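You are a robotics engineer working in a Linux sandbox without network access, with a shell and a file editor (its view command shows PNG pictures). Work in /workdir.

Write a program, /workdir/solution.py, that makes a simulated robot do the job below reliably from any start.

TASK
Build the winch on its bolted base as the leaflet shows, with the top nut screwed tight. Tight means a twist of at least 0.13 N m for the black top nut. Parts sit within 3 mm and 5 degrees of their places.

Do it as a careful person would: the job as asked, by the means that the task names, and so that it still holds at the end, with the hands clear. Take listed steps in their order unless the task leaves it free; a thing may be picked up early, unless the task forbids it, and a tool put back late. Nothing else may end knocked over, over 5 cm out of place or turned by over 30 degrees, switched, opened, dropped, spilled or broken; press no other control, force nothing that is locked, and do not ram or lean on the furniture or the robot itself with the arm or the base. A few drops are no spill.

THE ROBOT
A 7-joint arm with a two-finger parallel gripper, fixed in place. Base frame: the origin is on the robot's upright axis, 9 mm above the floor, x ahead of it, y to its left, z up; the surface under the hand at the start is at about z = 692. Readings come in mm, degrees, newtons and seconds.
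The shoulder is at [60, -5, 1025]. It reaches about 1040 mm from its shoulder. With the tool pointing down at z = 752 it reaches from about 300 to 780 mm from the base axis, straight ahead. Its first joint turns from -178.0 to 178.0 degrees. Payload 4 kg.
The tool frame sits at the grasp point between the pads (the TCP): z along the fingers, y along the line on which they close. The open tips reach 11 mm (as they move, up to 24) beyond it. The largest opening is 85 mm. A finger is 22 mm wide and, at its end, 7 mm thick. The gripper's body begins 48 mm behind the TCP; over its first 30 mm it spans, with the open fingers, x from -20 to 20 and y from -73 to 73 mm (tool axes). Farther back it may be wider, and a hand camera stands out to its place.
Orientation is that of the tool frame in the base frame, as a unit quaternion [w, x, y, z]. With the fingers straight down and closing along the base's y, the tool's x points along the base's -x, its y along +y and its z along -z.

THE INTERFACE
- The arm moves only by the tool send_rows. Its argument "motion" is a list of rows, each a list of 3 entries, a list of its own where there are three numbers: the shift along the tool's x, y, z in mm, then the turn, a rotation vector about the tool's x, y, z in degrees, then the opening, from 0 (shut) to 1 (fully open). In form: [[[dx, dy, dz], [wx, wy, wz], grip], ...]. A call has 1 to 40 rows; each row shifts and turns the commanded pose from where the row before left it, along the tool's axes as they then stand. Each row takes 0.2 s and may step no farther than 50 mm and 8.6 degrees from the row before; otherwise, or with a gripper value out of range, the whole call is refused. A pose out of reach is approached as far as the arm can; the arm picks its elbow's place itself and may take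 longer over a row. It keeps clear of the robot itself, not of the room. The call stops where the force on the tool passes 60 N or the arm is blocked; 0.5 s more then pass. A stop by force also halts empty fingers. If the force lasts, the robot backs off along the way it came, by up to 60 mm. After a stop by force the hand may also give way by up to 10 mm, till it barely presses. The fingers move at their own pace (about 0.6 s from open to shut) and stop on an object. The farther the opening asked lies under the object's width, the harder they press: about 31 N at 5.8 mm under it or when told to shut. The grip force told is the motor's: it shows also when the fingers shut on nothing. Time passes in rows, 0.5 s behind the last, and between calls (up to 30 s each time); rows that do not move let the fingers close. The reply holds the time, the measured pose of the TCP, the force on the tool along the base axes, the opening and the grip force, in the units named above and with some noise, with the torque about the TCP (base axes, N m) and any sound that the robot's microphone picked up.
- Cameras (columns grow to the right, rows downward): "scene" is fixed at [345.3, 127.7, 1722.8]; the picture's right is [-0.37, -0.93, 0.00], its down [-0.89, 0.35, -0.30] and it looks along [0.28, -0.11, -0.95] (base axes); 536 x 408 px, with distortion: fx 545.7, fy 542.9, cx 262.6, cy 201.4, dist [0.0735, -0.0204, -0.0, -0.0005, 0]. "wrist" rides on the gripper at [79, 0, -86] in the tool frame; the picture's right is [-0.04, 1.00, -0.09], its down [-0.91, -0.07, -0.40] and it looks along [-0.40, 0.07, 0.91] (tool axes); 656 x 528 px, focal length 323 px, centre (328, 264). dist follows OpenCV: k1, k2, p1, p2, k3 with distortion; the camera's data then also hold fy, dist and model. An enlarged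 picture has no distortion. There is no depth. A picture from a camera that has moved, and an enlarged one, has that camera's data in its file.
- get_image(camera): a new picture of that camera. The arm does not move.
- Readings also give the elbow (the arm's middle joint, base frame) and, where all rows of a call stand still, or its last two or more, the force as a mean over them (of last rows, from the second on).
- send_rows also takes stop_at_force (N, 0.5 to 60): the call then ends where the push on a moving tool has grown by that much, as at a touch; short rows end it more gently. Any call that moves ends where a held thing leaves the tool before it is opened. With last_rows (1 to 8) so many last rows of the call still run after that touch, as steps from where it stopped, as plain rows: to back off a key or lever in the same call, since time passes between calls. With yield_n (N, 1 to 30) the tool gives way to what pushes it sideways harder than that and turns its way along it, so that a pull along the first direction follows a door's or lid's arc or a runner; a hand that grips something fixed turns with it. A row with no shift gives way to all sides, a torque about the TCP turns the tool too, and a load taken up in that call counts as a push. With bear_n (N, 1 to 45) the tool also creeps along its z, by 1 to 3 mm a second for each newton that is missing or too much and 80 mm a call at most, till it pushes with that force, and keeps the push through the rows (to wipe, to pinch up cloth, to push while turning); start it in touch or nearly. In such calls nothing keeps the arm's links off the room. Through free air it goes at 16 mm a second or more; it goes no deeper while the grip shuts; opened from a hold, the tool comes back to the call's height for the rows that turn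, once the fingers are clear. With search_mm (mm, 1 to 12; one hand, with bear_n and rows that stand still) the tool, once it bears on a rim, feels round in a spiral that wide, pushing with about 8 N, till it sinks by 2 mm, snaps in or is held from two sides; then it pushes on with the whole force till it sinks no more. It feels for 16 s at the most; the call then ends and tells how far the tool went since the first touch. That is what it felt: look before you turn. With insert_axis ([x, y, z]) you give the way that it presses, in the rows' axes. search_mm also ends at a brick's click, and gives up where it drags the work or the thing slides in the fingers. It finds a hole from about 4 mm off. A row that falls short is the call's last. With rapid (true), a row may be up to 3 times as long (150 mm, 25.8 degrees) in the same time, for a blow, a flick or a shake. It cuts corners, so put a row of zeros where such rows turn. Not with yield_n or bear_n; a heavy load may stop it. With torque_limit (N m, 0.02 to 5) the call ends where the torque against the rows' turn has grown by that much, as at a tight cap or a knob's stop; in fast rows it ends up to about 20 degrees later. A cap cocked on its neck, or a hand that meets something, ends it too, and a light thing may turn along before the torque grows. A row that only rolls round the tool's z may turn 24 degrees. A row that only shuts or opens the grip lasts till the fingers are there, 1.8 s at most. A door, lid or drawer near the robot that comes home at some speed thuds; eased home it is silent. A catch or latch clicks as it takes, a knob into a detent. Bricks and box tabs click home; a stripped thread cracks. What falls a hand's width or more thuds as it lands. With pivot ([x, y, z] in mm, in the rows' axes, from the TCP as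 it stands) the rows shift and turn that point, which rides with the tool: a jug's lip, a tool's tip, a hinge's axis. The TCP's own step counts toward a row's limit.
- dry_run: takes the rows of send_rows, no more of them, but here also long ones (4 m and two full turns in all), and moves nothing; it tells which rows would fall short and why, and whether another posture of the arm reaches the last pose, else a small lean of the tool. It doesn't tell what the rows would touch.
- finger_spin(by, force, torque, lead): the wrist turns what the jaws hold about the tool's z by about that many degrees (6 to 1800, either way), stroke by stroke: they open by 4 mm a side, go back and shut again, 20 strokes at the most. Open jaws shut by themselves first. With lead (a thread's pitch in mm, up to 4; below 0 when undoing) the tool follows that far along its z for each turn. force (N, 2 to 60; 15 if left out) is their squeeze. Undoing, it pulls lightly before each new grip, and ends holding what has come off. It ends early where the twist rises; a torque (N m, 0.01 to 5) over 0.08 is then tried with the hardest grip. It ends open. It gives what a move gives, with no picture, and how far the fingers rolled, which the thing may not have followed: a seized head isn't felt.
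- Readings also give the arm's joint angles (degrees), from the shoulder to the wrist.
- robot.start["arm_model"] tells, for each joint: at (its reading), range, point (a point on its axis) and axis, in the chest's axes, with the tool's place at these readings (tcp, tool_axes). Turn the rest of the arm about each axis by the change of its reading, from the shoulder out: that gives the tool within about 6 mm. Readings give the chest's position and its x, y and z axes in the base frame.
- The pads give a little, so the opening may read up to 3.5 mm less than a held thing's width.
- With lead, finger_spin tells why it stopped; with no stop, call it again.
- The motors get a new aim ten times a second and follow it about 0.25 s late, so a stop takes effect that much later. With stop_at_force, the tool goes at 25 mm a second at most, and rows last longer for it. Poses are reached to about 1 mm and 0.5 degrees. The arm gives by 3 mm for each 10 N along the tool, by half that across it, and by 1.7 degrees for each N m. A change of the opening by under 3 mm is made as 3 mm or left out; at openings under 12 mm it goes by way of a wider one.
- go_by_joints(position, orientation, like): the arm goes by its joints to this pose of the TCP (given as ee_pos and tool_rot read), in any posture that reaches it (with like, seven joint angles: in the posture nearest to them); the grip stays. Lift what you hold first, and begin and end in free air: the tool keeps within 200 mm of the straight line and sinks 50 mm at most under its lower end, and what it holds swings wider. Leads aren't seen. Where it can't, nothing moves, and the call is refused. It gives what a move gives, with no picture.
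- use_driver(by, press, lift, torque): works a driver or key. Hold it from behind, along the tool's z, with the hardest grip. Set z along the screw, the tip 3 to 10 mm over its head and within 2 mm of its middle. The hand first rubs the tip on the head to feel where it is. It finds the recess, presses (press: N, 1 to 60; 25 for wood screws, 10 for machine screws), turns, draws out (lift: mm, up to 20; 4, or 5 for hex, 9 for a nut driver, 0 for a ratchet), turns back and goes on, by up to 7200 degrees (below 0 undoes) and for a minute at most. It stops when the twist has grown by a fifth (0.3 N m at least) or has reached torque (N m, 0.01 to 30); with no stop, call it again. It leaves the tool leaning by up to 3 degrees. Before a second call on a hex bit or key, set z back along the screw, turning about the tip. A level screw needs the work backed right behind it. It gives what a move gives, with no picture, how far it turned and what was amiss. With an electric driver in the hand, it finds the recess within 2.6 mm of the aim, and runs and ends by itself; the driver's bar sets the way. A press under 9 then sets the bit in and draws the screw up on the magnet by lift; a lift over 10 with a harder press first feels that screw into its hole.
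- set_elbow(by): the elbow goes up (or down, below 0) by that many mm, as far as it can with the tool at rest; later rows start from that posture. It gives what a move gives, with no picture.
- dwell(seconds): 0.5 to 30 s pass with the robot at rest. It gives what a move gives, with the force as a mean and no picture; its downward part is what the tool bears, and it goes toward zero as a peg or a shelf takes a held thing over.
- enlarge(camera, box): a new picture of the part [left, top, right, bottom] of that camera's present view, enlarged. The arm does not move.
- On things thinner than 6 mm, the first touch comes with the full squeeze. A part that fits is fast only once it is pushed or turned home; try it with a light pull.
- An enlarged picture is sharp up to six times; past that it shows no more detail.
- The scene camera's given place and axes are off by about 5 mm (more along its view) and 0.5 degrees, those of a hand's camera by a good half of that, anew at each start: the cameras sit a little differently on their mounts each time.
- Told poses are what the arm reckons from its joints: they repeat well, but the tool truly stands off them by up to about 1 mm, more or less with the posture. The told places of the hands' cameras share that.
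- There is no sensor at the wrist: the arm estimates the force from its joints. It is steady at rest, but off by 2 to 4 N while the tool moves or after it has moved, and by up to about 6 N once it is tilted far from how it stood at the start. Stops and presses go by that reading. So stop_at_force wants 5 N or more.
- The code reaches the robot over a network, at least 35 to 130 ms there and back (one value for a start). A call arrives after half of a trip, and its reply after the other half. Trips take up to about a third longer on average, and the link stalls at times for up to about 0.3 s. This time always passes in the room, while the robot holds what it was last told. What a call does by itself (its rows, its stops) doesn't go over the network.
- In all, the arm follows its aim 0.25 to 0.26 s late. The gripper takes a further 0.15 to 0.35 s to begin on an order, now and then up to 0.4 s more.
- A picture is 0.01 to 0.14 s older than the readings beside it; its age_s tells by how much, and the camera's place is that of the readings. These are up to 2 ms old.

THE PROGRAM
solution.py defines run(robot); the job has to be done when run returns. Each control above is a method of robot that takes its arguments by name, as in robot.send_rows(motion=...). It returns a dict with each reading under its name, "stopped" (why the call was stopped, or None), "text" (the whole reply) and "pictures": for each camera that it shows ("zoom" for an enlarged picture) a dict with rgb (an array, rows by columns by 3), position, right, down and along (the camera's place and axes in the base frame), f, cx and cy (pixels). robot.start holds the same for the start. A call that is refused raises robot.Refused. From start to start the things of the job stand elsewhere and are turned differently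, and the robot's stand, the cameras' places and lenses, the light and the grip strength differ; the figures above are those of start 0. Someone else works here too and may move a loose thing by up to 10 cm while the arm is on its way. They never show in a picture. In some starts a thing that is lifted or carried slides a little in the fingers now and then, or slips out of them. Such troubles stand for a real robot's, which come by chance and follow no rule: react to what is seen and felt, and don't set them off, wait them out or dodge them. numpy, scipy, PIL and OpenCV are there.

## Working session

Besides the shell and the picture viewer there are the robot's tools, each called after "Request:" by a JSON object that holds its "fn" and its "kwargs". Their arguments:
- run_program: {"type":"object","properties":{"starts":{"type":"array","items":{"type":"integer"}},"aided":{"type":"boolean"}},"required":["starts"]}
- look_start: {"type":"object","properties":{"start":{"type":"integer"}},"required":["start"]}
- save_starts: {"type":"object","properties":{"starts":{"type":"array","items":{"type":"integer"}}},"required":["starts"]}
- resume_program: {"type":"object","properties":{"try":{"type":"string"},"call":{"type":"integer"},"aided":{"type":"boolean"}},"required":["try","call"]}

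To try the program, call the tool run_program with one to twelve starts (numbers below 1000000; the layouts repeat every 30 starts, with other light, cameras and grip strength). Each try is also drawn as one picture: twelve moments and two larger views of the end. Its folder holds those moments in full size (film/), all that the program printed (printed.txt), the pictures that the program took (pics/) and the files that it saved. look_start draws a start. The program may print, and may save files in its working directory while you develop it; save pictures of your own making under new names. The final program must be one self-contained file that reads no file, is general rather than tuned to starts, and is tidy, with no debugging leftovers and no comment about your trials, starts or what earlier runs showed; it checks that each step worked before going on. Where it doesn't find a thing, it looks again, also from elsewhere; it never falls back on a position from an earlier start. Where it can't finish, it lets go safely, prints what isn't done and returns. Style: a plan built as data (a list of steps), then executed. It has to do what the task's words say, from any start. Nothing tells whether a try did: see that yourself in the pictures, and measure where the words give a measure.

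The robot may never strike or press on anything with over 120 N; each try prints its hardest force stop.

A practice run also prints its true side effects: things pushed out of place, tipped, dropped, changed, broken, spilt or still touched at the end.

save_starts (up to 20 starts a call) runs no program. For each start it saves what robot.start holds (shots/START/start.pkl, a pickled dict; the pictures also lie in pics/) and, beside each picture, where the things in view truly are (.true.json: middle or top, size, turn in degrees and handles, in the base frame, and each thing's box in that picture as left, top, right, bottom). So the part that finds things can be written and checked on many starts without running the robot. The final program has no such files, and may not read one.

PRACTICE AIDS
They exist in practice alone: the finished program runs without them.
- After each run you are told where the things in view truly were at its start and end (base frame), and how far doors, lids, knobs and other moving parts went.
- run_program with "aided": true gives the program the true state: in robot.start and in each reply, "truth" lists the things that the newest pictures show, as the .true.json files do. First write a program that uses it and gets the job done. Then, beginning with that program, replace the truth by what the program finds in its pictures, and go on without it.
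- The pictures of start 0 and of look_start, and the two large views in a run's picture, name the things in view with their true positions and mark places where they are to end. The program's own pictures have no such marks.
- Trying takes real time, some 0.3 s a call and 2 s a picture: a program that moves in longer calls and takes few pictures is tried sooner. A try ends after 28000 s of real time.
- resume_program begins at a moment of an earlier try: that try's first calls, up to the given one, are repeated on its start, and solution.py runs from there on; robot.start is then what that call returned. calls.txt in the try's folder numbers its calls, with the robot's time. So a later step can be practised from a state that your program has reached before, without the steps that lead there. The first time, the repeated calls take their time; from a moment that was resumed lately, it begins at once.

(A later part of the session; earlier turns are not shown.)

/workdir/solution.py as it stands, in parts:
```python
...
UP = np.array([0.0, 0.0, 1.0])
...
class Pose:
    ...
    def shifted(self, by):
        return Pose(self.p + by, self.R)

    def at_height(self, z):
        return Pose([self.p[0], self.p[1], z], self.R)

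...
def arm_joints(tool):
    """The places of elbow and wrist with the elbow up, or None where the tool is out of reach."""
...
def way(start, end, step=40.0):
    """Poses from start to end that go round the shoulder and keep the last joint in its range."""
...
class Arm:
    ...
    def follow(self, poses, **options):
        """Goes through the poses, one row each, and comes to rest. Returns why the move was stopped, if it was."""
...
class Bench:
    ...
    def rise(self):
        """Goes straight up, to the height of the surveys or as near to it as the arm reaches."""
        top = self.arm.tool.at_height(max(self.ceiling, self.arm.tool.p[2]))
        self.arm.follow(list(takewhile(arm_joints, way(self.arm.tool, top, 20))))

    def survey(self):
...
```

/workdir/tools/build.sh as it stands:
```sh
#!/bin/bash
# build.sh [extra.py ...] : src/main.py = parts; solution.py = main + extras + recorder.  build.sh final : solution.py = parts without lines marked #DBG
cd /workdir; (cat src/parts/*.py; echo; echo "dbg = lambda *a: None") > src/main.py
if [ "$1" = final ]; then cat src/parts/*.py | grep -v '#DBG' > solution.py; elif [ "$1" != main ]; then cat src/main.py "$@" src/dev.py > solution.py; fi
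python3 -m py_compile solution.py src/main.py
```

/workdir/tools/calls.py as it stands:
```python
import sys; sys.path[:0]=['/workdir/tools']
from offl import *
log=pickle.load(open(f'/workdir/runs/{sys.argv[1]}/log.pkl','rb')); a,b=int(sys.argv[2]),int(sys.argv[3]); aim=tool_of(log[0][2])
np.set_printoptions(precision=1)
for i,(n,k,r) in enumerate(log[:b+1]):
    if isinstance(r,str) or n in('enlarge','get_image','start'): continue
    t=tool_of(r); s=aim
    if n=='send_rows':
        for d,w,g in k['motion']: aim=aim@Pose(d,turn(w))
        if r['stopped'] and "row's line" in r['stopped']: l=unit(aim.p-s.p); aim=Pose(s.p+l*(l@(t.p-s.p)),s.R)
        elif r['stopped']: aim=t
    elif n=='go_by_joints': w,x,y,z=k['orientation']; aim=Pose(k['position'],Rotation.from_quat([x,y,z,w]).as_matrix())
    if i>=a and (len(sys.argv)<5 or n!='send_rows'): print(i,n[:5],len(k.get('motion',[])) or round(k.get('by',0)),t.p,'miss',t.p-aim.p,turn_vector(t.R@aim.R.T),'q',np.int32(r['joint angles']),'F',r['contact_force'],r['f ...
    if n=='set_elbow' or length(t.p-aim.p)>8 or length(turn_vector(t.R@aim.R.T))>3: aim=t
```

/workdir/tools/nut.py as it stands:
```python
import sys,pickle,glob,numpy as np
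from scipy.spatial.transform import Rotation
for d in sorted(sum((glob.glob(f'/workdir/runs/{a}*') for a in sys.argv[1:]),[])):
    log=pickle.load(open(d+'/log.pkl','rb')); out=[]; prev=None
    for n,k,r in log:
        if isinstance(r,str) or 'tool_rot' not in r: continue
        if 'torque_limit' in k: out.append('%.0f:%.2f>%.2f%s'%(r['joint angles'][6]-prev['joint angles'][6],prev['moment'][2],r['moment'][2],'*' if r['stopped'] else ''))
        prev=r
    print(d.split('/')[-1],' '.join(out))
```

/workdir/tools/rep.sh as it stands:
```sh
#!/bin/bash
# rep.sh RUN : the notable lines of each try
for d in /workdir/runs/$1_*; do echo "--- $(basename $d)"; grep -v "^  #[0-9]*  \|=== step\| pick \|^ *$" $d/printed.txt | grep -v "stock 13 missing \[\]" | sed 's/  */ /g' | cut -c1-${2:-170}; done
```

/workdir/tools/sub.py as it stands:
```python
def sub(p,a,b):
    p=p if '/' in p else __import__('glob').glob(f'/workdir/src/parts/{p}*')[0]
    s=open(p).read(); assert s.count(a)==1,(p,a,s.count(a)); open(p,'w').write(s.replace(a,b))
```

```bash
cd /workdir && export OMP_NUM_THREADS=1 OPENBLAS_NUM_THREADS=1; timeout 200 python3 tools/calls.py 019_start1 86 112; grep -n "TOPPLED" -A28 runs/019_start9/printed.txt | cut -c1-160 | head -50
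```

```text
86 send_ 29 [   1.7 -496.1 1009.1] miss [-0.1 -0.5 -0.4] [ 0.1  0.  -0. ] q [-104   16  -10   97    4   48   -4] F [-0.3, -0.6, -2.1] 18.7  
87 go_by 0 [   0.8 -496.5 1009.8] miss [-0.  -0.  -0.4] [-0.   0.2  0. ] q [-104   16  -10   97    4   48   -4] F [-1.2, -1.0, -2.1] 18.7  
88 send_ 20 [-418.7 -312.   803.3] miss [ 0.1  0.3 -0. ] [ 0.1  0.1 -0.1] q [-126   73    5   43   33   96   47] F [1.3, 1.3, -2.3] 18.7  
90 send_ 3 [-420.1 -312.3  800.9] miss [ 0.2 -0.2  0. ] [ 0.1  0.1 -0. ] q [-126   73    5   43   32   95   48] F [1.7, 1.3, -1.1] 18.7  
91 send_ 3 [-420.7 -311.4  797.9] miss [-0.3  0.1 -0.4] [0.2 0.  0.1] q [-126   73    5   43   32   95   48] F [1.4, 0.5, -0.8] 18.7  
92 send_ 6 [-420.2 -311.9  788.4] miss [-0.3 -0.   1.2] [0.3 0.1 0.4] q [-126   74    5   42   32   94   48] F [1.3, 1.1, 0.9] 18.7  
93 send_ 1 [-419.5 -312.1  786.9] miss [ 0.4 -0.2 -0.3] [ 0.1 -0.  -0. ] q [-126   74    5   42   32   95   47] F [0.6, 0.5, -0.8] 32.8  
94 send_ 6 [-420.5 -312.2  811.4] miss [-0.2 -0.3  0.2] [ 0.1 -0.  -0. ] q [-126   72    5   42   32   96   49] F [1.1, 0.6, -0.7] 32.8  
95 send_ 1 [-420.5 -312.2  811.3] miss [-0.2 -0.3  0.1] [ 0.1 -0.  -0. ] q [-126   72    5   42   32   96   49] F [1.2, 0.7, -0.8] 38.6  
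96 send_ 9 [-420.3 -311.5  950.1] miss [-0.   0.1 -0.3] [ 0.1 -0.  -0. ] q [-126   63    5   37   34  108   58] F [0.2, 1.2, -0.1] 38.6  
97 send_ 1 [-420.3 -311.5  950. ] miss [-0.   0.1 -0.4] [ 0.1 -0.  -0. ] q [-126   63    5   37   34  108   58] F [0.2, 1.3, -0.1] 44.9  
98 send_ 1 [-420.3 -311.5  950. ] miss [-0.   0.1 -0.4] [ 0.1 -0.  -0. ] q [-126   63    5   37   34  108   58] F [0.1, 1.2, 0.1] 50.7  
99 send_ 1 [-420.3 -311.5  950. ] miss [-0.   0.1 -0.4] [ 0.1 -0.  -0. ] q [-126   63    5   37   34  108   58] F [0.1, 1.5, 0.0] 56.9  
100 send_ 1 [-420.3 -311.5  950. ] miss [-0.   0.1 -0.4] [ 0.1 -0.  -0. ] q [-126   63    5   37   34  108   58] F [0.2, 1.2, -0.2] 62.8  
101 send_ 1 [-420.3 -311.5  950. ] miss [-0.   0.1 -0.4] [ 0.1 -0.  -0. ] q [-126   63    5   37   34  108   58] F [0.2, 1.4, 0.1] 68.6  
102 send_ 18 [ -51.1 -294.7  866.7] miss [-0.7 -0.  -0.3] [-0.1  0.   0.1] q [-142   12  -25  140  -15   12   43] F [-0.2, -1.0, -0.7] 68.6  
104 send_ 14 [ 190.1 -288.7  867.2] miss [-0.1  0.4 -0.1] [ 0.  -0.1  0.1] q [-47  11  11 140  27  14 -56] F [-0.4, -0.6, -0.7] 68.6  
107 send_ 1 [ 190.2 -288.8  867.3] miss [-0.   0.3 -0. ] [ 0.  -0.1  0.1] q [-47  11  11 140  27  14 -56] F [-0.4, -0.7, -0.7] 42.9  
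108 send_ 15 [  -0.  -496.  1009.7] miss [-0.6  0.4 -0.7] [-0.  -0.2  0.1] q [-89  15   9  97  -4  48   4] F [0.0, -0.4, -1.5] 42.9  
109 go_by 0 [   1.  -496.6 1009.7] miss [ 0.2 -0.1 -0.5] [-0.  -0.2  0. ] q [-106   16  -12   97    5   48   -4] F [0.1, -0.6, -2.3] 42.9  
110 send_ 18 [  59.1 -334.9  754.6] miss [ 0.5  0.4 -0.3] [-0.1 -0.1 -0.1] q [-153   56  -43  135   15    0   79] F [1.2, -0.3, -0.3] 42.9  
111 set_e 200 [  58.9 -335.1  754.7] miss [ 0.3  0.2 -0.2] [-0.1  0.   0.1] q [-153   56  -43  135   14    0   80] F [1.8, -0.4, -0.3] 42.9 REACH 
112 send_ 3 [  59.5 -335.5  751.5] miss [-0.  -0.1  0.5] [-0.1  0.1 -0.1] q [-152   56  -43  135   14    0   80] F [1.2, -0.3, -0.4] 42.9  
38:  #136 TOPPLED feeder arm
39-  #136 === step 5 topple jaw attempt 0
40-  #169   merits [] false []
41-  #169 stock 13 missing []
42-  #174   fit ck lower jaw [0.91 0.91 0.92 0.92] 0 [627.4, -75.3, 658.6] lean 0.0
43-  #174 park black lower jaw
44-  #179   fit ck lower jaw [0.92 0.92 0.92 0.92] 0 [627.4, -75.2, 658.9] lean 0.0
45-  #179 pick black lower jaw cost 0.0 tilt 0 twist -7 spare 14
46-  #184   before [-0.07  0.04  0.  ] support 0.89
47-  #189   fit ck lower jaw [0.77 0.77 0.76 0.76] 0 [363.5, 439.3, 674.7] lean 0.5
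48-  #189   held [ 0.2  0.1 -0.4] [-0. -0. -0.]
49-  #192   lower [-0.6 -0.5 -0.8] [0.3 1.  1.9] gap -0.9 
50-  #194 parked lean 0 low -0.9
51-  #199   fit ck lower jaw [0.96 0.96 0.96 0.96] 0 [360.7, 437.1, 658.9] lean 0.0
52-  #199 CANNOT TOPPLE black lower jaw
53-  #199 === step 6 jaw attempt 0
54-  #204   fit ck lower jaw [0.95 0.95 0.95 0.95] 0 [360.6, 437.3, 658.6] lean 0.0
55-  #204 pick black lower jaw cost 1.2 tilt 35 twist 4 spare 14
56-  #209   before [-0.11 -0.13 -0.  ] support 0.83
57-  #214   fit ck lower jaw [0.92 0.92 0.92 0.92] 0 [583.3, 59.1, 792.9] lean 0.2
58-  #214   held [0.2 0.  0.2] [0. 0. 0.]
59-  #217   lower [ 0.3 -0.4 85.3] [-1.3  2.7 -1.3] gap -0.9 stopped in row 6: the force on the tool 
60-  #218   lower [ 0.2 -0.5 -0.1] [-2.1  0.6  0.1] gap -0.9 
61-  #224   fit ck lower jaw [0.93 0.93 0.93 0.93] 0 [583.4, 59.3, 692.9] lean 0.0
62-  #224   seat [ 0.4  0.4 -0.3] lean 0.0 yaw 0.0
63-  #224 === step 7 bearing attempt 0
64-  #229   fit ller bearing [0.99 0.99 0.99 0.99] 0 [456.5, 350.6, 658.4] lean 0.0
65-  #229 pick roller bearing cost 1.2 tilt 35 twist 4 spare 14
66-  #234   before [ 0.33  0.01 -0.  ] support 0.98
```

```bash
cd /workdir
python3 - <<'E'
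import sys; sys.path.insert(0,'tools')
from sub import sub
sub('50','''        """Goes straight up, to the height of the surveys or as near to it as the arm reaches."""
        top = self.arm.tool.at_height(max(self.ceiling, self.arm.tool.p[2]))
        self.arm.follow(list(takewhile(arm_joints, way(self.arm.tool, top, 20))))
''','''        """Goes straight up, to the height of the surveys or as near to it as the arm reaches with ease."""
        poses = way(self.arm.tool, self.arm.tool.at_height(max(self.ceiling, self.arm.tool.p[2])), 20)
        self.arm.follow(list(takewhile(lambda pose: arm_joints(pose.shifted(UP * 50)), poses)))
''')
E
tools/build.sh && grep -c . solution.py && cat src/parts/35_find.py
```

```text
1408


# ---------------------------------------------------------------- finding the things

SEAT_PLAY = 2.7  # how far from its seat a part may be seen


class Chart:
    """The table round a place as the views show it from above, in square cells."""
    CELL, COUNT = 3.0, 480

    def __init__(self, middle, views, bare_before=False):
        self.origin = middle - np.array([1, 1, 0]) * self.CELL * self.COUNT / 2
        self.views = views
        bare, seen = (next(self.shares(colour, [0])) > 0 for colour in ("table", "any"))
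        table = ndimage.binary_opening(bare | bare_before & ~seen, iterations=2)
        patches, _ = ndimage.label(table)
        self.table = patches == np.bincount(patches[table], minlength=2).argmax()
        self.extent = self.hull(np.argwhere(self.table))
        self.open_ground = ndimage.binary_fill_holes(ndimage.binary_closing(self.table, iterations=14))

    def hull(self, cells):
        corners = cv2.convexHull(cells[:, ::-1].astype(np.int32))
        return cv2.fillConvexPoly(np.zeros(self.table.shape, np.uint8), corners, 1) > 0

    def cells(self, points):
        return np.clip(np.rint((points - self.origin)[..., :2] / self.CELL), 0, self.COUNT - 1).astype(int)

    def places(self, mask, height=0.0):
        return raised(np.argwhere(mask) * self.CELL, height) + self.origin

    def shares(self, colour, heights, but=()):
        """At each height, the share of the views that see this colour above each cell, these things aside."""
        marks = [(1 - view.fingers) << (view.colours[colour] & ~view.cover(but)) for view in self.views]
        for height in heights:
            votes = np.zeros((2, self.COUNT, self.COUNT), np.float32)
            for view, mark in zip(self.views, marks):
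                lens = np.array([[view.focal, 0, view.centre[0]], [0, view.focal, view.centre[1]], [0, 0, 1]])
                plane = np.transpose([[0, self.CELL, 0], [self.CELL, 0, 0], self.origin + UP * height - view.camera.p])
                seen = cv2.warpPerspective(mark, lens @ view.camera.R.T @ plane, votes.shape[1:],
                                           flags=cv2.INTER_NEAREST | cv2.WARP_INVERSE_MAP)
                votes += [seen == 2, seen > 0]
            yield votes[0] / np.maximum(votes[1], 1)

    def footprint(self, things, margin):
        covered = np.any([self.hull(self.cells(thing.outline)) for thing in things], 0)
        return ndimage.distance_transform_edt(~covered) * self.CELL <= margin


class Clutter:
    """Whatever else stands on and round the table: the space through which no view sees bare table."""
    LAYER, TALLEST = 9.0, 270.0

    def __init__(self, chart, things):
        known = chart.footprint(things, 12)
        feet = ndimage.binary_opening(chart.extent & ~chart.table & ~known, iterations=2)
        heights, overhang = feet * self.LAYER, ndimage.distance_transform_edt(~feet) * chart.CELL < 20
        levels = np.arange(self.LAYER, self.TALLEST / 1.15, self.LAYER)
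        for level, bare in zip(levels, chart.shares("table", levels)):
            borne = ndimage.maximum_filter(heights, 3) > max(level - 30, 0)
            heights[overhang & borne & (bare == 0)] = level + self.LAYER
        heights *= 1.15
        heights[~chart.hull(np.vstack([np.argwhere(chart.table), chart.cells(SHOULDER)])) & ~known] = self.TALLEST
        block = int(self.LAYER / chart.CELL)
        heights = ndimage.maximum_filter(heights, block)[::block, ::block]
        free = heights[..., None] <= np.arange(0, 1.5 * self.TALLEST, self.LAYER)
        self.field = np.float32(ndimage.distance_transform_edt(free) - 0.5) * self.LAYER
        self.origin = chart.origin
        patches, count = ndimage.label(ndimage.binary_erosion(feet & chart.open_ground, iterations=4))
        self.feet = [chart.places(patches == patch + 1) for patch in range(count)]
        self.inner_table = chart.places(ndimage.binary_erosion(chart.open_ground, iterations=30))[::23]

    def distance(self, points):
        cells = np.moveaxis((points - self.origin) / self.LAYER, -1, 0)
        return ndimage.map_coordinates(self.field, cells, order=1, mode="nearest")

    def has_moved(self, view):
        """Whether the view shows bare table where something stood."""
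        return any((view.shows(foot) & view.look_up(view.colours["table"], foot)).mean() > 0.8
                   for foot in self.feet if len(foot) > 40)


def upright(place, yaw=0.0):
    return Pose(place, turn([0, 0, yaw]))


def find_base(views, levels):
    """The base, with its x along the pins to the robot's right; its disc is sought at these levels."""
    (pixel, _), view = max(((view.widest_wood(), view) for view in views), key=lambda patch: patch[0][1])
    around = grid(steps(24, 4), steps(24, 4), [-DISC_TOP])
    shifts = np.concatenate([view.hit(pixel, level) + around for level in levels])
    disc = best_match([Thing(DISC, Pose([0, 0, 0]), (s, s, 1)) for s in np.arange(0.78, 1.26, 0.03)], shifts, views, 5)
    nearby = grid(steps(4, 2), steps(4, 2), steps(6, 3))
    right = azimuth(disc.pose.p) - 90
    base = best_match([Thing(BASE, upright(disc.pose.p, right + yaw), disc.scale) for yaw in steps(45, 3)],
                      nearby, views, 4)
    post = best_match([Thing(POST, base.pose.shifted(UP * DISC_TOP * (1 - s)), base.scale * [1, 1, s])
                       for s in np.arange(0.78, 1.36, 0.03)], nearby * [1, 1, 0], views, 4)
    base = fit(Thing(BASE, base.pose.at_height(post.pose.p[2]), post.scale), views,
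               slack(yaw=3, scale=0.05, mount=1), reaches=(5, 3, 2, 1.2))
    turns = [base.at(upright(base.pose.p, right + (base.pose.yaw + by - right + 90) % 180 - 90)) for by in (0, 90)]
    return best_match(turns, np.zeros((1, 3)), views, 2)


def find_leaflet(views, base):
    """The leaflet, which leans behind the base and whose rim is lighter than the table beside it."""
    def rim(inward, sides):
        foot = [[0.5 * inward, inward, z] for z in steps(150, 10)]
        return foot + [[x, 2 * x, side * (215 - inward)] for x in range(3, 70, 3) for side in sides]

    def contrast(leaflet, shifts, sides):
        inside, outside, beyond = (leaflet.place(rim(inward, sides)) + shifts[:, None] for inward in (2, -2, -8))
        count = 0
        for view in views:
            paper, *table = (view.look_up(view.rgb[..., 0], points) for points in (inside, outside, beyond))
            bare = view.look_up(view.colours["table"], beyond)
            count += (view.shows(beyond) * (paper > 1.2 * np.maximum(*table)) * (1 + bare)).sum(1)
        return count

    turned = [Thing(LEAFLET, Pose(base.pose.p, turn([0, 0, base.pose.yaw + 90 + yaw]) @ turn([90, 0, 0])), (1, 1, 1))
              for yaw in steps(12, 0.5)]
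    card = best_of(turned, np.outer(np.arange(140, 320), base.pose.R[:, 1]), partial(contrast, sides=()))
    sized = [Thing(LEAFLET, card.pose, scale) for scale in grid([1], np.arange(0.86, 1.2, 0.04), np.arange(0.84, 1.2, 0.01))]
    return best_of(sized, np.outer(steps(100, 2), card.pose.R[:, 2]), partial(contrast, sides=(-1, 1)))


def find_holder(chart, base):
    wood = (next(chart.shares("wood", [PLATE_TOP])) > 0.5) & chart.extent & ~chart.footprint([base], 6)
    wood = ndimage.binary_opening(ndimage.binary_fill_holes(wood), iterations=5)
    patches, count = ndimage.label(wood)
    found = []
    for patch in np.argsort(-np.bincount(patches[wood], minlength=1))[:min(count, 3)]:
        places = chart.places(patches == patch)
        along = heading(np.linalg.eigh(np.cov(places[:, :2].T))[1][:, 1])
        variants = [Thing(HOLDER, upright(places.mean(0), along + end + yaw), base.scale)
                    for end in (0, 180) for yaw in steps(8, 2)]
        shifts = grid(steps(48, 3), steps(12, 3), [0]) @ turn([0, 0, along]).T
        holder = fit(best_match(variants, shifts, chart.views, 3), chart.views, slack((5, 5, 0), yaw=3))
        found.append((support(holder, chart.views), holder))
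    share, holder = max(found, key=lambda entry: entry[0], default=(0.0, None))
    return holder if share > 0.2 else None


def attitudes(kind, odd):
    """The ways a part usually lies, or the odd ones: propped on something, toppled or upside down."""
    def every(yaw_step, *pitches):
        return [turn([0, 0, yaw]) @ turn([0, pitch, 0]) for yaw in range(0, 360, yaw_step) for pitch in pitches]

    if kind is FEEDER:
        return every(12, 0, -34, 180) if odd else every(12, -18)
    if kind is SPINDLE and odd:
        return every(10, 85)
    if odd:
        return every(45, 12, 26) + (every(360, 180) if kind in (DRUM, LOWER_JAW, UPPER_JAW) else every(15, 90)[:12])
    return [turn([0, 0, yaw]) for yaw in ((0, 5.6, 11.2, 16.9) if kind is GEAR else (0,))]


def loose_slack(kind):
    return slack(lean=15, yaw=10 if kind in (GEAR, FEEDER) else 0)


def likely_tops(kind, chart, scale, known, odd):
    """Where the colours allow the top of such a part, in clusters, the likeliest first."""
    radius, face = kind.face[0] * scale[0] / chart.CELL, kind.face[1] * scale[2]
    ring = np.float32(np.abs(np.hypot(*np.meshgrid(steps(radius + 1, 1), steps(radius + 1, 1))) - radius) < 0.6)
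    greys = ("dark", "bright")
    alike = [thing for thing in known if thing.kind.colour in (greys if kind.colour in greys else (kind.colour,))]
    heights = np.arange(0 if odd else face, face + 36, 3)
    odds = np.array([cv2.filter2D(share, -1, ring / ring.sum()) * chart.open_ground
                     for share in chart.shares(kind.colour, heights, alike)])
    likely = odds > (0.2 if odd else 0.3)
    clusters, count = ndimage.label(ndimage.binary_dilation(likely.any(0), iterations=2))
    ranks = np.argsort(ndimage.maximum(odds.max(0), clusters, np.arange(count + 1))[1:])[::-1] + 1
    return [np.vstack([chart.places(layer & (clusters == cluster), height) for layer, height in zip(likely, heights)])
            for cluster in ranks[:4 if odd else 12]]


def merit(thing, views, others):
    """How surely the views show this part at its pose."""
    return support(thing, views, others) * min(1.0, 0.4 + colour_share(thing, thing.kind.colour, views, others))


def views_of(thing, views, others):
    return [view for view in views if view.shows(thing.face(), others).mean() > 0.7]


def is_gone(thing, views, others):
    views = views_of(thing, views, others)
    return bool(views) and support(thing, views, others, play=2.0) < 0.25


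def sightings(kind, chart, scale, known, odd):
    """The likeliest parts of this kind among what the known things leave unexplained, each with its merit."""
    between_cells = grid((0, 0.5), (0, 0.5), [0]) * chart.CELL if kind is GEAR and not odd else [0]
    variants = [Thing(kind, Pose(shift - axes[:, 2] * kind.face[1] * scale[2], axes), scale)
                for axes in attitudes(kind, odd) for shift in between_cells]
    peaks = []
    for tops in likely_tops(kind, chart, scale, known, odd):
        scores = np.array([match(variant, tops, chart.views, 3) for variant in variants])
        for _ in range(2):
            variant, top = np.unravel_index(scores.argmax(), scores.shape)
            peaks.append((scores.max(), variants[variant].at(variants[variant].pose.shifted(tops[top]))))
            scores[:, length((tops - tops[top])[:, :2]) < 20] = 0
    for score, thing in sorted(peaks, key=lambda peak: -peak[0])[:5]:
        if score > 0.08:
            thing = fit(thing, chart.views, loose_slack(kind), reaches=(3, 2, 1.2))
            if len(views_of(thing, chart.views, known)) >= 2:
                yield merit(thing, chart.views, known), thing


def may_rest(thing, table, others):
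    """Whether the part lies on the table or on one of the other things, and is inside none of them."""
    height = thing.bounds[0][2] - table
    propped = min(other.distance(thing.outline).min() for other in others) < 3
    steady = thing.kind is FEEDER or abs((thing.pose.lean + 45) % 90 - 45) < 10
    inside = any(np.median(other.distance(thing.face(-1.5))) < 2.5 for other in others if other.kind.grip)
    return height > -3 and not inside and (propped or steady and height < 3)


def find_parts(kinds, chart, scale, known, odd):
    """As many of these parts as the views show; the surest sightings are settled first."""
    missing, found, seen = list(kinds), [], []
    rounds = [(False, (False,), 0.6), (False, (True,), 0.55), (True, (False, True) if odd else (), 0.4)]
    rounds += [(True, (), 0.3)] * odd
    for oddly, feeder, least_merit in rounds:
        for kind in {kind.name: kind for kind in missing if (kind is FEEDER) in feeder}.values():
            seen += sightings(kind, chart, scale, known + found, oddly)
        for value, thing in sorted(seen, key=lambda entry: -entry[0]):
            if value > least_merit and thing.kind in missing and may_rest(thing, chart.origin[2], known + found):
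                missing.remove(thing.kind)
                found.append(thing)
    find_parts.seen = seen  #DBG
    dbg("  merits", [(t.kind.name[-8:], round(float(v), 2), round(t.pose.lean)) for v, t in seen if t in found and (v < 0.62 or t.pose.lean > 25)], "false", [(t.kind.name[-8:], round(float(v), 2)) for v, t in seen if v > 0.33 and all(length(t.pose.p - o.pose.p) > 25 for o in found)])  #DBG
    return found


def best_fit(plain, odd, views, freedom, others=(), least=0.4):
    """The best fit that keeps the lean of a plain start, unless a free one is clearly better; None if all are poor."""
    kept = [fit(start, views, freedom * (slack((0, 0, 0), lean=1) == 0), others) for start in plain]
    free = [fit(start, views, freedom, others) for start in kept[:1] + odd]
    shares = np.array([support(thing, views, others, play=0.4) for thing in kept + free])
    best = np.argmax(shares + [0.13 * (thing in kept) for thing in kept + free])
    dbg("  fit", (kept + free)[best].kind.name[-12:], shares.round(2), best, (kept + free)[best].pose.p.round(1).tolist(), "lean %.1f" % (kept + free)[best].pose.lean)  #DBG
    return (kept + free)[best] if shares[best] > least else None


def pivoted(part, spin):
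    return part.at(Pose(part.top, spin) @ part.pose.shifted(-part.top))


def fit_loose(part, views, others):
    """The loose part near where it is thought to be; None if the views don't show it."""
    starts = [part, best_match([part], grid(steps(10, 1), steps(10, 1), steps(4, 2)), views, 2, others)]
    level = [pivoted(start, swing(start.pose.R[:, 2], UP)) for start in starts if part.pose.lean < 10]
    return best_fit(level, starts[bool(level):], views, loose_slack(part.kind), others)


def fit_on_guide(seat, mouth, views, others, least):
    """The part on its seat or caught anywhere above it, up to the height mouth; None if the views don't show it."""
    spins = steps(10, 5) if seat.kind is GEAR else steps(180, 6) if seat.kind is FEEDER else [0]
    variants = [seat.at(seat.pose @ upright([0, 0, 0], spin)) for spin in spins]
    heights = np.arange(0, mouth + 6 - seat.pose.p[2])
    level = [best_match(variants, np.outer(rises, UP), views, 2, others) for rises in ([0], heights)]
    leaning = [pivoted(level[0], turn(polar(lean, yaw))) for lean in (7, 18, 29) for yaw in range(0, 360, 45)]
    cocked = best_match(leaning, grid(steps(14, 2), steps(14, 2), heights[::3]), views, 3, others)
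    part = best_fit(level, [cocked], views, loose_slack(seat.kind) / 2, others, least)
    return part if part and part.pose.p[2] > seat.pose.p[2] - SEAT_PLAY else None


def centred(pose):
    """A part's pose in the tool frame once the pads have squared it between them."""
    axis = pose.R[:, 2]
    return Pose(pose.p * [1, 0, 1], swing(axis, axis * [1, 0, 1]) @ pose.R)


def fit_held(part, view):
    """The part as it sits in the fingers, where it may have slid or swung; None if the view doesn't show it."""
    slides = grid(steps(10, 0.7), [0], steps(10, 0.7)) @ view.tool.R.T
    swings = [pivoted(part, turn(view.tool.R[:, 1] * angle)) for angle in steps(24, 4)]
    slid, swung = (best_match(variants, slides, [view], 1.5) for variants in ([part], swings))
    return best_fit([part, slid], [swung], [view], loose_slack(part.kind) / 3, least=0.3)
```

Request:
{"fn": "run_program", "kwargs": {"starts": [12,13,14,15,16,17]}}

```text
start 12: the program ran to its end; ended at 852 s after 433 calls; force stops 0; side effects: none; picture: runs/020_start12/film.png
truly, at the start (base frame, mm): brass gear middle [697.0, 67.0, 716.0], turned 149.0 degrees; brass gear middle [580.0, 139.0, 716.0], turned -135.0 degrees; white thrust washer middle [533.0, -247.0, 733.0], turned -94.0 degrees; roller bearing middle [757.0, 98.0, 718.0], turned 42.0 degrees; roller bearing middle [470.0, 4.0, 718.0], turned -112.0 degrees; blue spacer middle [744.0, -112.0, 715.0], turned 56.0 degrees; winch drum middle [813.0, 228.0, 741.0], turned -100.0 degrees; black lower jaw middle [745.0, -218.0, 718.0], turned -30.0 degrees; red stripper ring middle [425.0, 157.0, 715.0], turned -169.0 degrees; silver upper jaw middle [726.0, -360.0, 716.0], turned 30.0 degrees; feeder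 arm middle [578.0, 26.0, 721.0], turned 87.0 degrees; winch spindle middle [413.0, -181.0, 752.0], turned 95.0 degrees; black top nut middle [494.0, -85.0, 717.0], turned -105.0 degrees; bottle cap middle [372.0, -58.0, 907.0], turned 162.0 degrees; vinegar bottle middle [372.0, -58.0, 812.0], turned 162.0 degrees
truly, at the end (base frame, mm): winch drum middle [645.0, -61.0, 764.0], turned -115.0 degrees; black lower jaw middle [645.0, -61.0, 802.0], turned -15.0 degrees; silver upper jaw middle [644.0, -61.0, 816.0], turned 60.0 degrees; feeder arm middle [641.0, -74.0, 816.0], turned -103.0 degrees; winch spindle middle [645.0, -61.0, 815.0], turned 124.0 degrees; black top nut middle [644.0, -61.0, 838.0], turned -29.0 degrees; bottle cap middle [372.0, -58.0, 907.0], turned 162.0 degrees; vinegar bottle middle [372.0, -58.0, 812.0], turned 162.0 degrees; winch leaflet middle [969.0, -74.0, 848.0], turned -99.0 degrees
                                                                                                                                                                                                                                                                                                                                                                                                                                                                                                                                                                                                                                                                                                                                                                                                                                                                                                                                                                                                                                                                                                                                                                                                                                                                                                                                                                                                                                                                                                                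                                                                                                                                                                                                                                                                                                                                                                                                                                                                                                                                                                                                                                                                                                                                                                                                                                                                                                                                                                                                                                                            
real 760 s, cpu 119 s

start 13: the program ran to its end; ended at 911 s after 517 calls; force stops 0; side effects: none; picture: runs/020_start13/film.png
truly, at the start (base frame, mm): brass gear middle [618.0, 101.0, 709.0], turned -159.0 degrees; brass gear middle [819.0, -50.0, 709.0], turned -77.0 degrees; white thrust washer middle [660.0, -230.0, 724.0], turned 55.0 degrees; roller bearing middle [769.0, -192.0, 711.0], turned -115.0 degrees; roller bearing middle [572.0, 186.0, 711.0], turned 28.0 degrees; blue spacer middle [821.0, 197.0, 708.0], turned 44.0 degrees; winch drum middle [737.0, 106.0, 731.0], turned 177.0 degrees; black lower jaw middle [480.0, -190.0, 710.0], turned 25.0 degrees; red stripper ring middle [562.0, -39.0, 708.0], turned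 6.0 degrees; silver upper jaw middle [746.0, -322.0, 709.0], turned -160.0 degrees; feeder arm middle [623.0, -137.0, 713.0], turned 166.0 degrees; winch spindle middle [542.0, -166.0, 741.0], turned 112.0 degrees; black top nut middle [720.0, 268.0, 710.0], turned 38.0 degrees; wooden parts holder middle [624.0, -289.0, 723.0], turned -121.0 degrees
truly, at the end (base frame, mm): winch drum middle [690.0, -80.0, 751.0], turned 162.0 degrees; black lower jaw middle [690.0, -80.0, 786.0], turned 55.0 degrees; silver upper jaw middle [690.0, -80.0, 798.0], turned -128.0 degrees; feeder arm middle [688.0, -91.0, 798.0], turned -99.0 degrees; winch spindle middle [690.0, -80.0, 797.0], turned 141.0 degrees; black top nut middle [689.0, -80.0, 817.0], turned 1.0 degrees; bottle cap middle [447.0, 152.0, 882.0], turned 59.0 degrees; vinegar bottle middle [447.0, 152.0, 796.0], turned 59.0 degrees; winch leaflet middle [940.0, -158.0, 834.0], turned -97.0 degrees; wooden parts holder middle [624.0, -289.0, 723.0], turned -121.0 degrees
                                                                                                                                                                                                                                                                                                                                                                                                                                                                                                                                                                                                                                                                                                                                                                                                                                                                                                                                                                                                                                                                                                                                                                                                                                                                                                                                                                                                     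                                                                                                                                                                                                                                                                                                                                                                                                                                                                                                                                                                                                                                                                                                                                                                                                                                                                                                                                                                                                                                                                                                                                                                       
real 847 s, cpu 126 s

start 14: the program ran to its end; ended at 895 s after 470 calls; force stops 0; side effects: none; picture: runs/020_start14/film.png
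truly, at the start (base frame, mm): brass gear middle [699.0, 147.0, 809.0], turned 144.0 degrees; brass gear middle [766.0, -106.0, 809.0], turned 129.0 degrees; white thrust washer middle [529.0, -280.0, 825.0], turned -82.0 degrees; roller bearing middle [417.0, -146.0, 811.0], turned -149.0 degrees; roller bearing middle [559.0, 5.0, 811.0], turned -96.0 degrees; blue spacer middle [833.0, 131.0, 808.0], turned -161.0 degrees; winch drum middle [708.0, 43.0, 834.0], turned -120.0 degrees; black lower jaw middle [673.0, -456.0, 811.0], turned 97.0 degrees; red stripper ring middle [487.0, 219.0, 808.0], turned 14.0 degrees; silver upper jaw middle [655.0, -305.0, 809.0], turned -168.0 degrees; feeder arm middle [732.0, -127.0, 814.0], turned -19.0 degrees; winch spindle middle [484.0, -163.0, 845.0], turned 155.0 degrees; black top nut middle [472.0, 85.0, 810.0], turned -49.0 degrees
truly, at the end (base frame, mm): winch drum middle [630.0, -128.0, 856.0], turned -136.0 degrees; black lower jaw middle [630.0, -128.0, 893.0], turned 109.0 degrees; silver upper jaw middle [630.0, -129.0, 907.0], turned -153.0 degrees; feeder arm middle [628.0, -141.0, 907.0], turned -99.0 degrees; winch spindle middle [630.0, -129.0, 906.0], turned 154.0 degrees; black top nut middle [630.0, -128.0, 928.0], turned 23.0 degrees; winch leaflet middle [928.0, -172.0, 948.0], turned -98.0 degrees; wooden parts holder middle [531.0, -361.0, 824.0], turned -89.0 degrees
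                                                                                                                                                                                                                                                                                                                                                                                                                                                                                                                                                                                                                                                                                                                                                                                                                                                                                                                                                                                                                                                                                                                                                                                                                                                                                                                                                                                                                                                                                                                                                                                                                                                                                                                                                                                                                                                                                                                                                                                                                                                                                                                                                                                                                                                                                                                                                                                                                                                                                                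                                                                            
real 777 s, cpu 120 s

start 15: the program ran to its end; ended at 1242 s after 728 calls; force stops 0; side effects: none; picture: runs/020_start15/film.png
truly, at the start (base frame, mm): brass gear middle [476.0, 215.0, 689.0], turned -53.0 degrees; brass gear middle [540.0, 280.0, 689.0], turned 80.0 degrees; white thrust washer middle [583.0, -91.0, 705.0], turned -105.0 degrees; roller bearing middle [487.0, 479.0, 691.0], turned -178.0 degrees; roller bearing middle [502.0, 364.0, 691.0], turned -124.0 degrees; blue spacer middle [541.0, 221.0, 688.0], turned -174.0 degrees; winch drum middle [657.0, 305.0, 713.0], turned -172.0 degrees; black lower jaw middle [688.0, -117.0, 690.0], turned 111.0 degrees; red stripper ring middle [491.0, -34.0, 688.0], turned 19.0 degrees; silver upper jaw middle [771.0, -41.0, 689.0], turned 179.0 degrees; feeder arm middle [573.0, 38.0, 703.0], turned -75.0 degrees; winch spindle middle [786.0, -158.0, 724.0], turned -176.0 degrees; black top nut middle [769.0, 129.0, 690.0], turned -170.0 degrees; bottle cap middle [347.0, 261.0, 867.0], turned 22.0 degrees; wooden parts holder middle [578.0, -170.0, 704.0], turned -94.0 degrees; vinegar bottle middle [347.0, 261.0, 778.0], turned 22.0 degrees
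truly, at the end (base frame, mm): winch drum middle [626.0, 71.0, 734.0], turned 161.0 degrees; black lower jaw middle [625.0, 71.0, 771.0], turned 71.0 degrees; silver upper jaw middle [624.0, 71.0, 784.0], turned -151.0 degrees; feeder arm middle [626.0, 58.0, 784.0], turned -83.0 degrees; winch spindle middle [625.0, 71.0, 784.0], turned -146.0 degrees; black top nut middle [624.0, 71.0, 805.0], turned -4.0 degrees; wooden parts holder middle [578.0, -170.0, 704.0], turned -94.0 degrees; bottle cap middle [347.0, 261.0, 867.0], turned 22.0 degrees; winch leaflet middle [918.0, 117.0, 809.0], turned -83.0 degrees; vinegar bottle middle [347.0, 261.0, 778.0], turned 22.0 degrees
                                                                                                                                                                                                                                                                                                                                                                                                                                                                                                                                                                                                                                                                                                                                                                                                                                                                                                                                                                                                                                                                                                                                                                                                                                                                                                                                                                                                                                                                                                                                                                                                                                                                                                                                                                             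                                                                                                                                                                                                                                                                                                                                                                                                                                                                                                                                                                                                                                                                                                                                                                                              
real 1032 s, cpu 157 s

start 16: the program ran to its end; ended at 809 s after 535 calls; force stops 0; side effects: none; picture: runs/020_start16/film.png
truly, at the start (base frame, mm): brass gear middle [364.0, 155.0, 764.0], turned -136.0 degrees; brass gear middle [427.0, 190.0, 764.0], turned -39.0 degrees; white thrust washer middle [561.0, 57.0, 780.0], turned -83.0 degrees; roller bearing middle [338.0, 436.0, 766.0], turned -75.0 degrees; roller bearing middle [422.0, 335.0, 766.0], turned -171.0 degrees; blue spacer middle [430.0, 240.0, 763.0], turned 99.0 degrees; winch drum middle [561.0, 403.0, 788.0], turned -35.0 degrees; black lower jaw middle [640.0, 131.0, 765.0], turned -95.0 degrees; red stripper ring middle [753.0, 43.0, 762.0], turned -23.0 degrees; silver upper jaw middle [465.0, 583.0, 764.0], turned -111.0 degrees; feeder arm middle [573.0, -63.0, 768.0], turned -12.0 degrees; winch spindle middle [674.0, -47.0, 800.0], turned 110.0 degrees; black top nut middle [423.0, 82.0, 764.0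], turned 56.0 degrees; wooden parts holder middle [555.0, -14.0, 779.0], turned -95.0 degrees
truly, at the end (base frame, mm): winch drum middle [561.0, 244.0, 811.0], turned -49.0 degrees; black lower jaw middle [562.0, 243.0, 850.0], turned -80.0 degrees; silver upper jaw middle [562.0, 244.0, 863.0], turned -141.0 degrees; feeder arm middle [573.0, -63.0, 768.0], turned -12.0 degrees; winch spindle middle [674.0, -47.0, 800.0], turned 110.0 degrees; black top nut middle [423.0, 82.0, 764.0], turned 56.0 degrees; wooden parts holder middle [555.0, -14.0, 779.0], turned -95.0 degrees
                                                                                                                                                                                                                                                                                                                                                                                                                                                                                                                                                                                                                                                                                                                                                                                                                                                                                                                                                                                                                                                                                                                                                                                                                                                                                                                                                                                                                                                                                                                                                                                                                                                                                                                                                                                                                                                                            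                                                                                                                                                                                                                                                                                                                                                                                                                                                                                                                                                                                                                                                                                                
real 765 s, cpu 147 s

start 17: the program ran to its end; ended at 933 s after 516 calls; force stops 0; side effects: none; picture: runs/020_start17/film.png
truly, at the start (base frame, mm): brass gear middle [655.0, -184.0, 649.0], turned 121.0 degrees; brass gear middle [329.0, 49.0, 649.0], turned 141.0 degrees; white thrust washer middle [438.0, -330.0, 665.0], turned 63.0 degrees; roller bearing middle [365.0, 131.0, 651.0], turned 39.0 degrees; roller bearing middle [648.0, -73.0, 651.0], turned 18.0 degrees; blue spacer middle [448.0, -9.0, 648.0], turned -64.0 degrees; winch drum middle [571.0, 100.0, 673.0], turned 56.0 degrees; black lower jaw middle [572.0, -274.0, 650.0], turned -99.0 degrees; red stripper ring middle [343.0, -181.0, 647.0], turned 142.0 degrees; silver upper jaw middle [512.0, 298.0, 649.0], turned 170.0 degrees; feeder arm middle [510.0, -433.0, 647.0], turned -81.0 degrees; winch spindle middle [579.0, -347.0, 684.0], turned -63.0 degrees; black top nut middle [386.0, -3.0, 649.0], turned 127.0 degrees; bottle cap middle [239.0, -313.0, 825.0], turned -50.0 degrees; vinegar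 bottle middle [239.0, -313.0, 736.0], turned -50.0 degrees; wooden parts holder middle [425.0, -405.0, 664.0], turned -100.0 degrees
truly, at the end (base frame, mm): winch drum middle [540.0, -124.0, 696.0], turned 26.0 degrees; black lower jaw middle [539.0, -124.0, 734.0], turned -84.0 degrees; red stripper ring middle [540.0, -123.0, 735.0], turned 156.0 degrees; silver upper jaw middle [539.0, -123.0, 747.0], turned 124.0 degrees; feeder arm middle [537.0, -136.0, 747.0], turned -98.0 degrees; winch spindle middle [539.0, -124.0, 747.0], turned -48.0 degrees; black top nut middle [539.0, -123.0, 769.0], turned -103.0 degrees; winch leaflet middle [812.0, -158.0, 767.0], turned -97.0 degrees; bottle cap middle [239.0, -313.0, 825.0], turned -50.0 degrees; vinegar bottle middle [239.0, -313.0, 736.0], turned -50.0 degrees
                                                                                                                                                                                                                                                                                                                                                                                                                                                                                                                                                                                                                                                                                                                                                                                                                                                                                                                                                                                                                                                                                                                                                                                                                                                                                                                                                                                                                                                                                                                                                                                                                        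                                                                                                                                                                                                                                                                                                                                                                                                                                                                                                                                                                                                                                                                                                                                                                                                                                                                                                                                                    
real 839 s, cpu 132 s
```

```bash
cd /workdir
tools/rep.sh 020 220; export OMP_NUM_THREADS=1 OPENBLAS_NUM_THREADS=1; timeout 300 python3 tools/nut.py 020
```

```text
--- 020_start12
 #56 base [644.4 -60.3 708.6] [1.032 1.032 1.097] yaw -102.6
 #150 unwind [-14.8, 31.8, -8.0, 113.0, 118.7, -1.5, -109.6] None
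 #152 REFUSED go_by_joints it found no way there; nothing moved
 #153 unwound [-15.4, 32.0, -8.8, 113.0, 109.1, -1.2, -99.7]
 #160 unwind [9.1, 36.0, 35.0, 104.5, 135.3, -34.0, -133.1] None
 #163 unwound [-24.0, 33.9, -13.9, 103.1, 11.5, 26.1, -1.9]
The winch is built and its top nut is tight.
real 760 s, cpu 119 s 
--- 020_start13
 #56 base [689.4 -79.8 702.7] [0.88 0.88 0.977] yaw -98.5
 #345 park black top nut
 #365 parked lean 0 low 0.2
 #451 ['stopped in row 5: the held thing left the tool; the commanded pose is now the measured one']
put in the spindle: the winch spindle isn't in the fingers
 #490 stock 1 missing []
The winch is built and its top nut is tight.
real 847 s, cpu 126 s 
--- 020_start14
 #54 base [ 629.7 -128.6 803. ] [1.032 1.032 1.073] yaw -98.4
 #314 ['stopped in row 6: the held thing left the tool; the commanded pose is now the measured one']
put on the feeder arm: the feeder arm isn't in the fingers
 #352 stock 3 missing []
The winch is built and its top nut is tight.
real 777 s, cpu 120 s 
--- 020_start15
 #58 base [624.6 70.8 683.1] [1.03 1.03 1.045] yaw -82.5
 #63 park feeder arm
 #85 parked lean 18 low 0.3
 #228 ['stopped in row 12: the held thing left the tool; the commanded pose is now the measured one']
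put on the upper bearing: the hand didn't arrive: stopped in row 12: the held thing left the tool; the commanded pose is now the measured one
 #268 stock 8 missing []
 #330 ['stopped in row 9: the held thing left the tool; the commanded pose is now the measured one']
put on the lower jaw: the hand didn't arrive: stopped in row 9: the held thing left the tool; the commanded pose is now the measured one
 #368 stock 5 missing ['black lower jaw']
 #399 stock 6 missing []
 #404 park black lower jaw
 #426 parked lean 76 low 6.5
 #456 stock 6 missing []
 #510 unwind [-16.9, 52.5, -12.2, 78.6, 13.9, 32.0, -3.1] there is no clear way
 #512 unwound [-5.5, 18.1, -16.3, 98.6, 7.6, 46.3, -6.5]
put on the upper jaw: the hand didn't arrive: there is no clear way
 #520 unwind [-16.6, 52.7, -11.5, 77.8, 12.0, 33.0, -1.5] there is no clear way
 #522 unwound [-5.7, 17.9, -16.9, 99.1, 8.5, 45.7, -7.5]
put on the upper jaw: the hand didn't arrive: there is no clear way
 #530 unwind [-16.6, 52.4, -11.4, 78.7, 12.7, 31.8, -2.1] there is no clear way
 #532 unwound [-6.5, 18.0, -17.8, 99.0, 8.6, 46.0, -7.5]
put on the upper jaw: the hand didn't arrive: there is no clear way
 #540 unwind [-16.8, 52.5, -11.8, 78.4, 13.4, 32.3, -2.7] there is no clear way
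 #542 unwound [-6.7, 18.1, -18.1, 99.0, 8.9, 45.9, -8.1]
put on the upper jaw: the hand didn't arrive: there is no clear way
 #550 unwind [-17.2, 52.7, -12.4, 78.0, 13.5, 32.9, -2.6] there is no clear way
 #552 unwound [-5.7, 17.9, -16.5, 99.1, 8.0, 45.8, -6.8]
put on the upper jaw: the hand didn't arrive: there is no clear way
 #608 park black top nut
 #628 parked lean 0 low -0.6
The winch is built and its top nut is tight.
real 1032 s, cpu 157 s 
--- 020_start16
 #56 base [561.6 243.1 756.9] [0.917 0.917 1.099] yaw -77.2
 #306 park feeder arm
put on the feeder arm: the feeder arm is in the way and can't be moved
 #346 stock 3 missing []
 #351 park feeder arm
put on the feeder arm: the feeder arm is in the way and can't be moved
 #390 stock 3 missing []
 #395 park feeder arm
put on the feeder arm: the feeder arm is in the way and can't be moved
 #434 stock 3 missing []
 #439 park feeder arm
put on the feeder arm: the feeder arm is in the way and can't be moved
 #478 stock 3 missing []
 #483 park feeder arm
put on the feeder arm: the feeder arm is in the way and can't be moved
 #523 stock 3 missing []
 #528 park feeder arm
put on the feeder arm: the feeder arm is in the way and can't be moved
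Not done: put on the feeder arm; start the top nut; screw the top nut tight; put in the spindle; take the hand clear
real 765 s, cpu 147 s 
--- 020_start17
 #61 base [ 538.7 -123.3 642.3] [0.99 0.99 1.09] yaw -97.2
 #145 unwind [50.3, 5.6, -6.9, 138.3, 27.0, 23.6, -57.7] there is no clear way
 #148 unwound [-39.5, 65.5, -39.0, 130.4, 41.9, 2.3, 65.2]
put on the lower bearing: the roller bearing has moved
 #191 stock 9 missing ['roller bearing']
 #222 stock 10 missing []
The winch is built and its top nut is tight.
real 839 s, cpu 132 s 
020_start12 -91:-0.04>-0.11 -171:-0.06>-0.08 -171:0.07>-0.09 -171:-0.01>-0.01 -172:-0.08>0.09 -106:-0.08>0.00* -1:-0.04>0.11*
020_start13 -93:-0.05>0.12 -177:-0.02>-0.01 -177:-0.06>0.06 -176:-0.04>0.05 -176:-0.03>-0.02 -176:0.02>0.11 -18:0.02>0.11* -18:0.02>-0.09*
020_start14 -88:0.23>0.12 -177:0.04>0.12 -177:0.13>0.14 -177:0.06>0.06 -177:0.01>0.10 -84:0.05>0.08* -5:0.07>0.05*
020_start15 -90:0.05>0.21 -167:0.16>-0.05 -167:0.07>0.12 -169:0.12>0.08 -168:-0.01>0.06 -168:0.12>0.10 -159:0.09>0.10* -5:0.02>-0.09*
020_start16 
020_start17 -80:0.07>0.02 -155:0.07>0.04 -157:0.13>0.06 -156:0.04>-0.09 -157:0.10>-0.09 -34:0.06>-0.06* -3:0.00>0.08*
```

```bash
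cd /workdir && export OMP_NUM_THREADS=1 OPENBLAS_NUM_THREADS=1; cat tools/show.py; grep -n "#30[0-6] " runs/020_start16/printed.txt; timeout 200 python3 tools/show.py 020_start16 303 305 303p 305p
```

```text
"""show.py RUN i j k ... : pictures of these calls with the bench's things drawn -> tmp/a.png"""
import sys; sys.path[:0]=['/workdir/tools']
from offl import *
KINDS={k.name:k for k in ALL+[BASE,HOLDER,LEAFLET]}
def th(t): return t and Thing(KINDS[t[0]],Pose(t[1],t[2]),t[3])
def snap(o,i):
    b=o.log[i][2]['bench']; o.mount.p,o.mount.R=b['mount']
    things=[th(t) for t in [b['base'],b['holder'],*b['loose'],*b['fitted']] if t]
    held=th(b['held']); held=held and held.at(tool_of(o.state(i))@held.pose)
    return things,held
if __name__=='__main__':
    ims=[]; o=None
    for a in sys.argv[1:]:
        if 'start' in a: o=Offline(a); continue
        plain=a.endswith('p'); i=min(o.close+o.sharp,key=lambda j:abs(j-int(a.rstrip('p')))); things,held=snap(o,i); v=o.view(i)
        im=overlay(v,[] if plain else things+([held] if held else []),out=int(os.environ.get('S',420))); cv2.putText(im,f"{i} {o.log[i][2]['by'][2]}",(3,12),0,0.45,(0,255,255),1); ims.append(im)
    mont(ims,'/workdir/tmp/a.png',int(os.environ.get('C',3)))
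97:  #301   fit er upper jaw [0.84 0.84 0.83 0.83] 0 [561.7, 243.3, 856.8] lean 0.0
98:  #301   seat [-0.1  0.1  0.3] lean 0.0 yaw -0.0
99:  #301 === step 11 put on the feeder arm attempt 0
100:  #306   fit feeder arm [0.57 0.57 0.88 0.88] 3 [560.4, -61.2, 771.6] lean 8.2
101:  #306 park feeder arm
```

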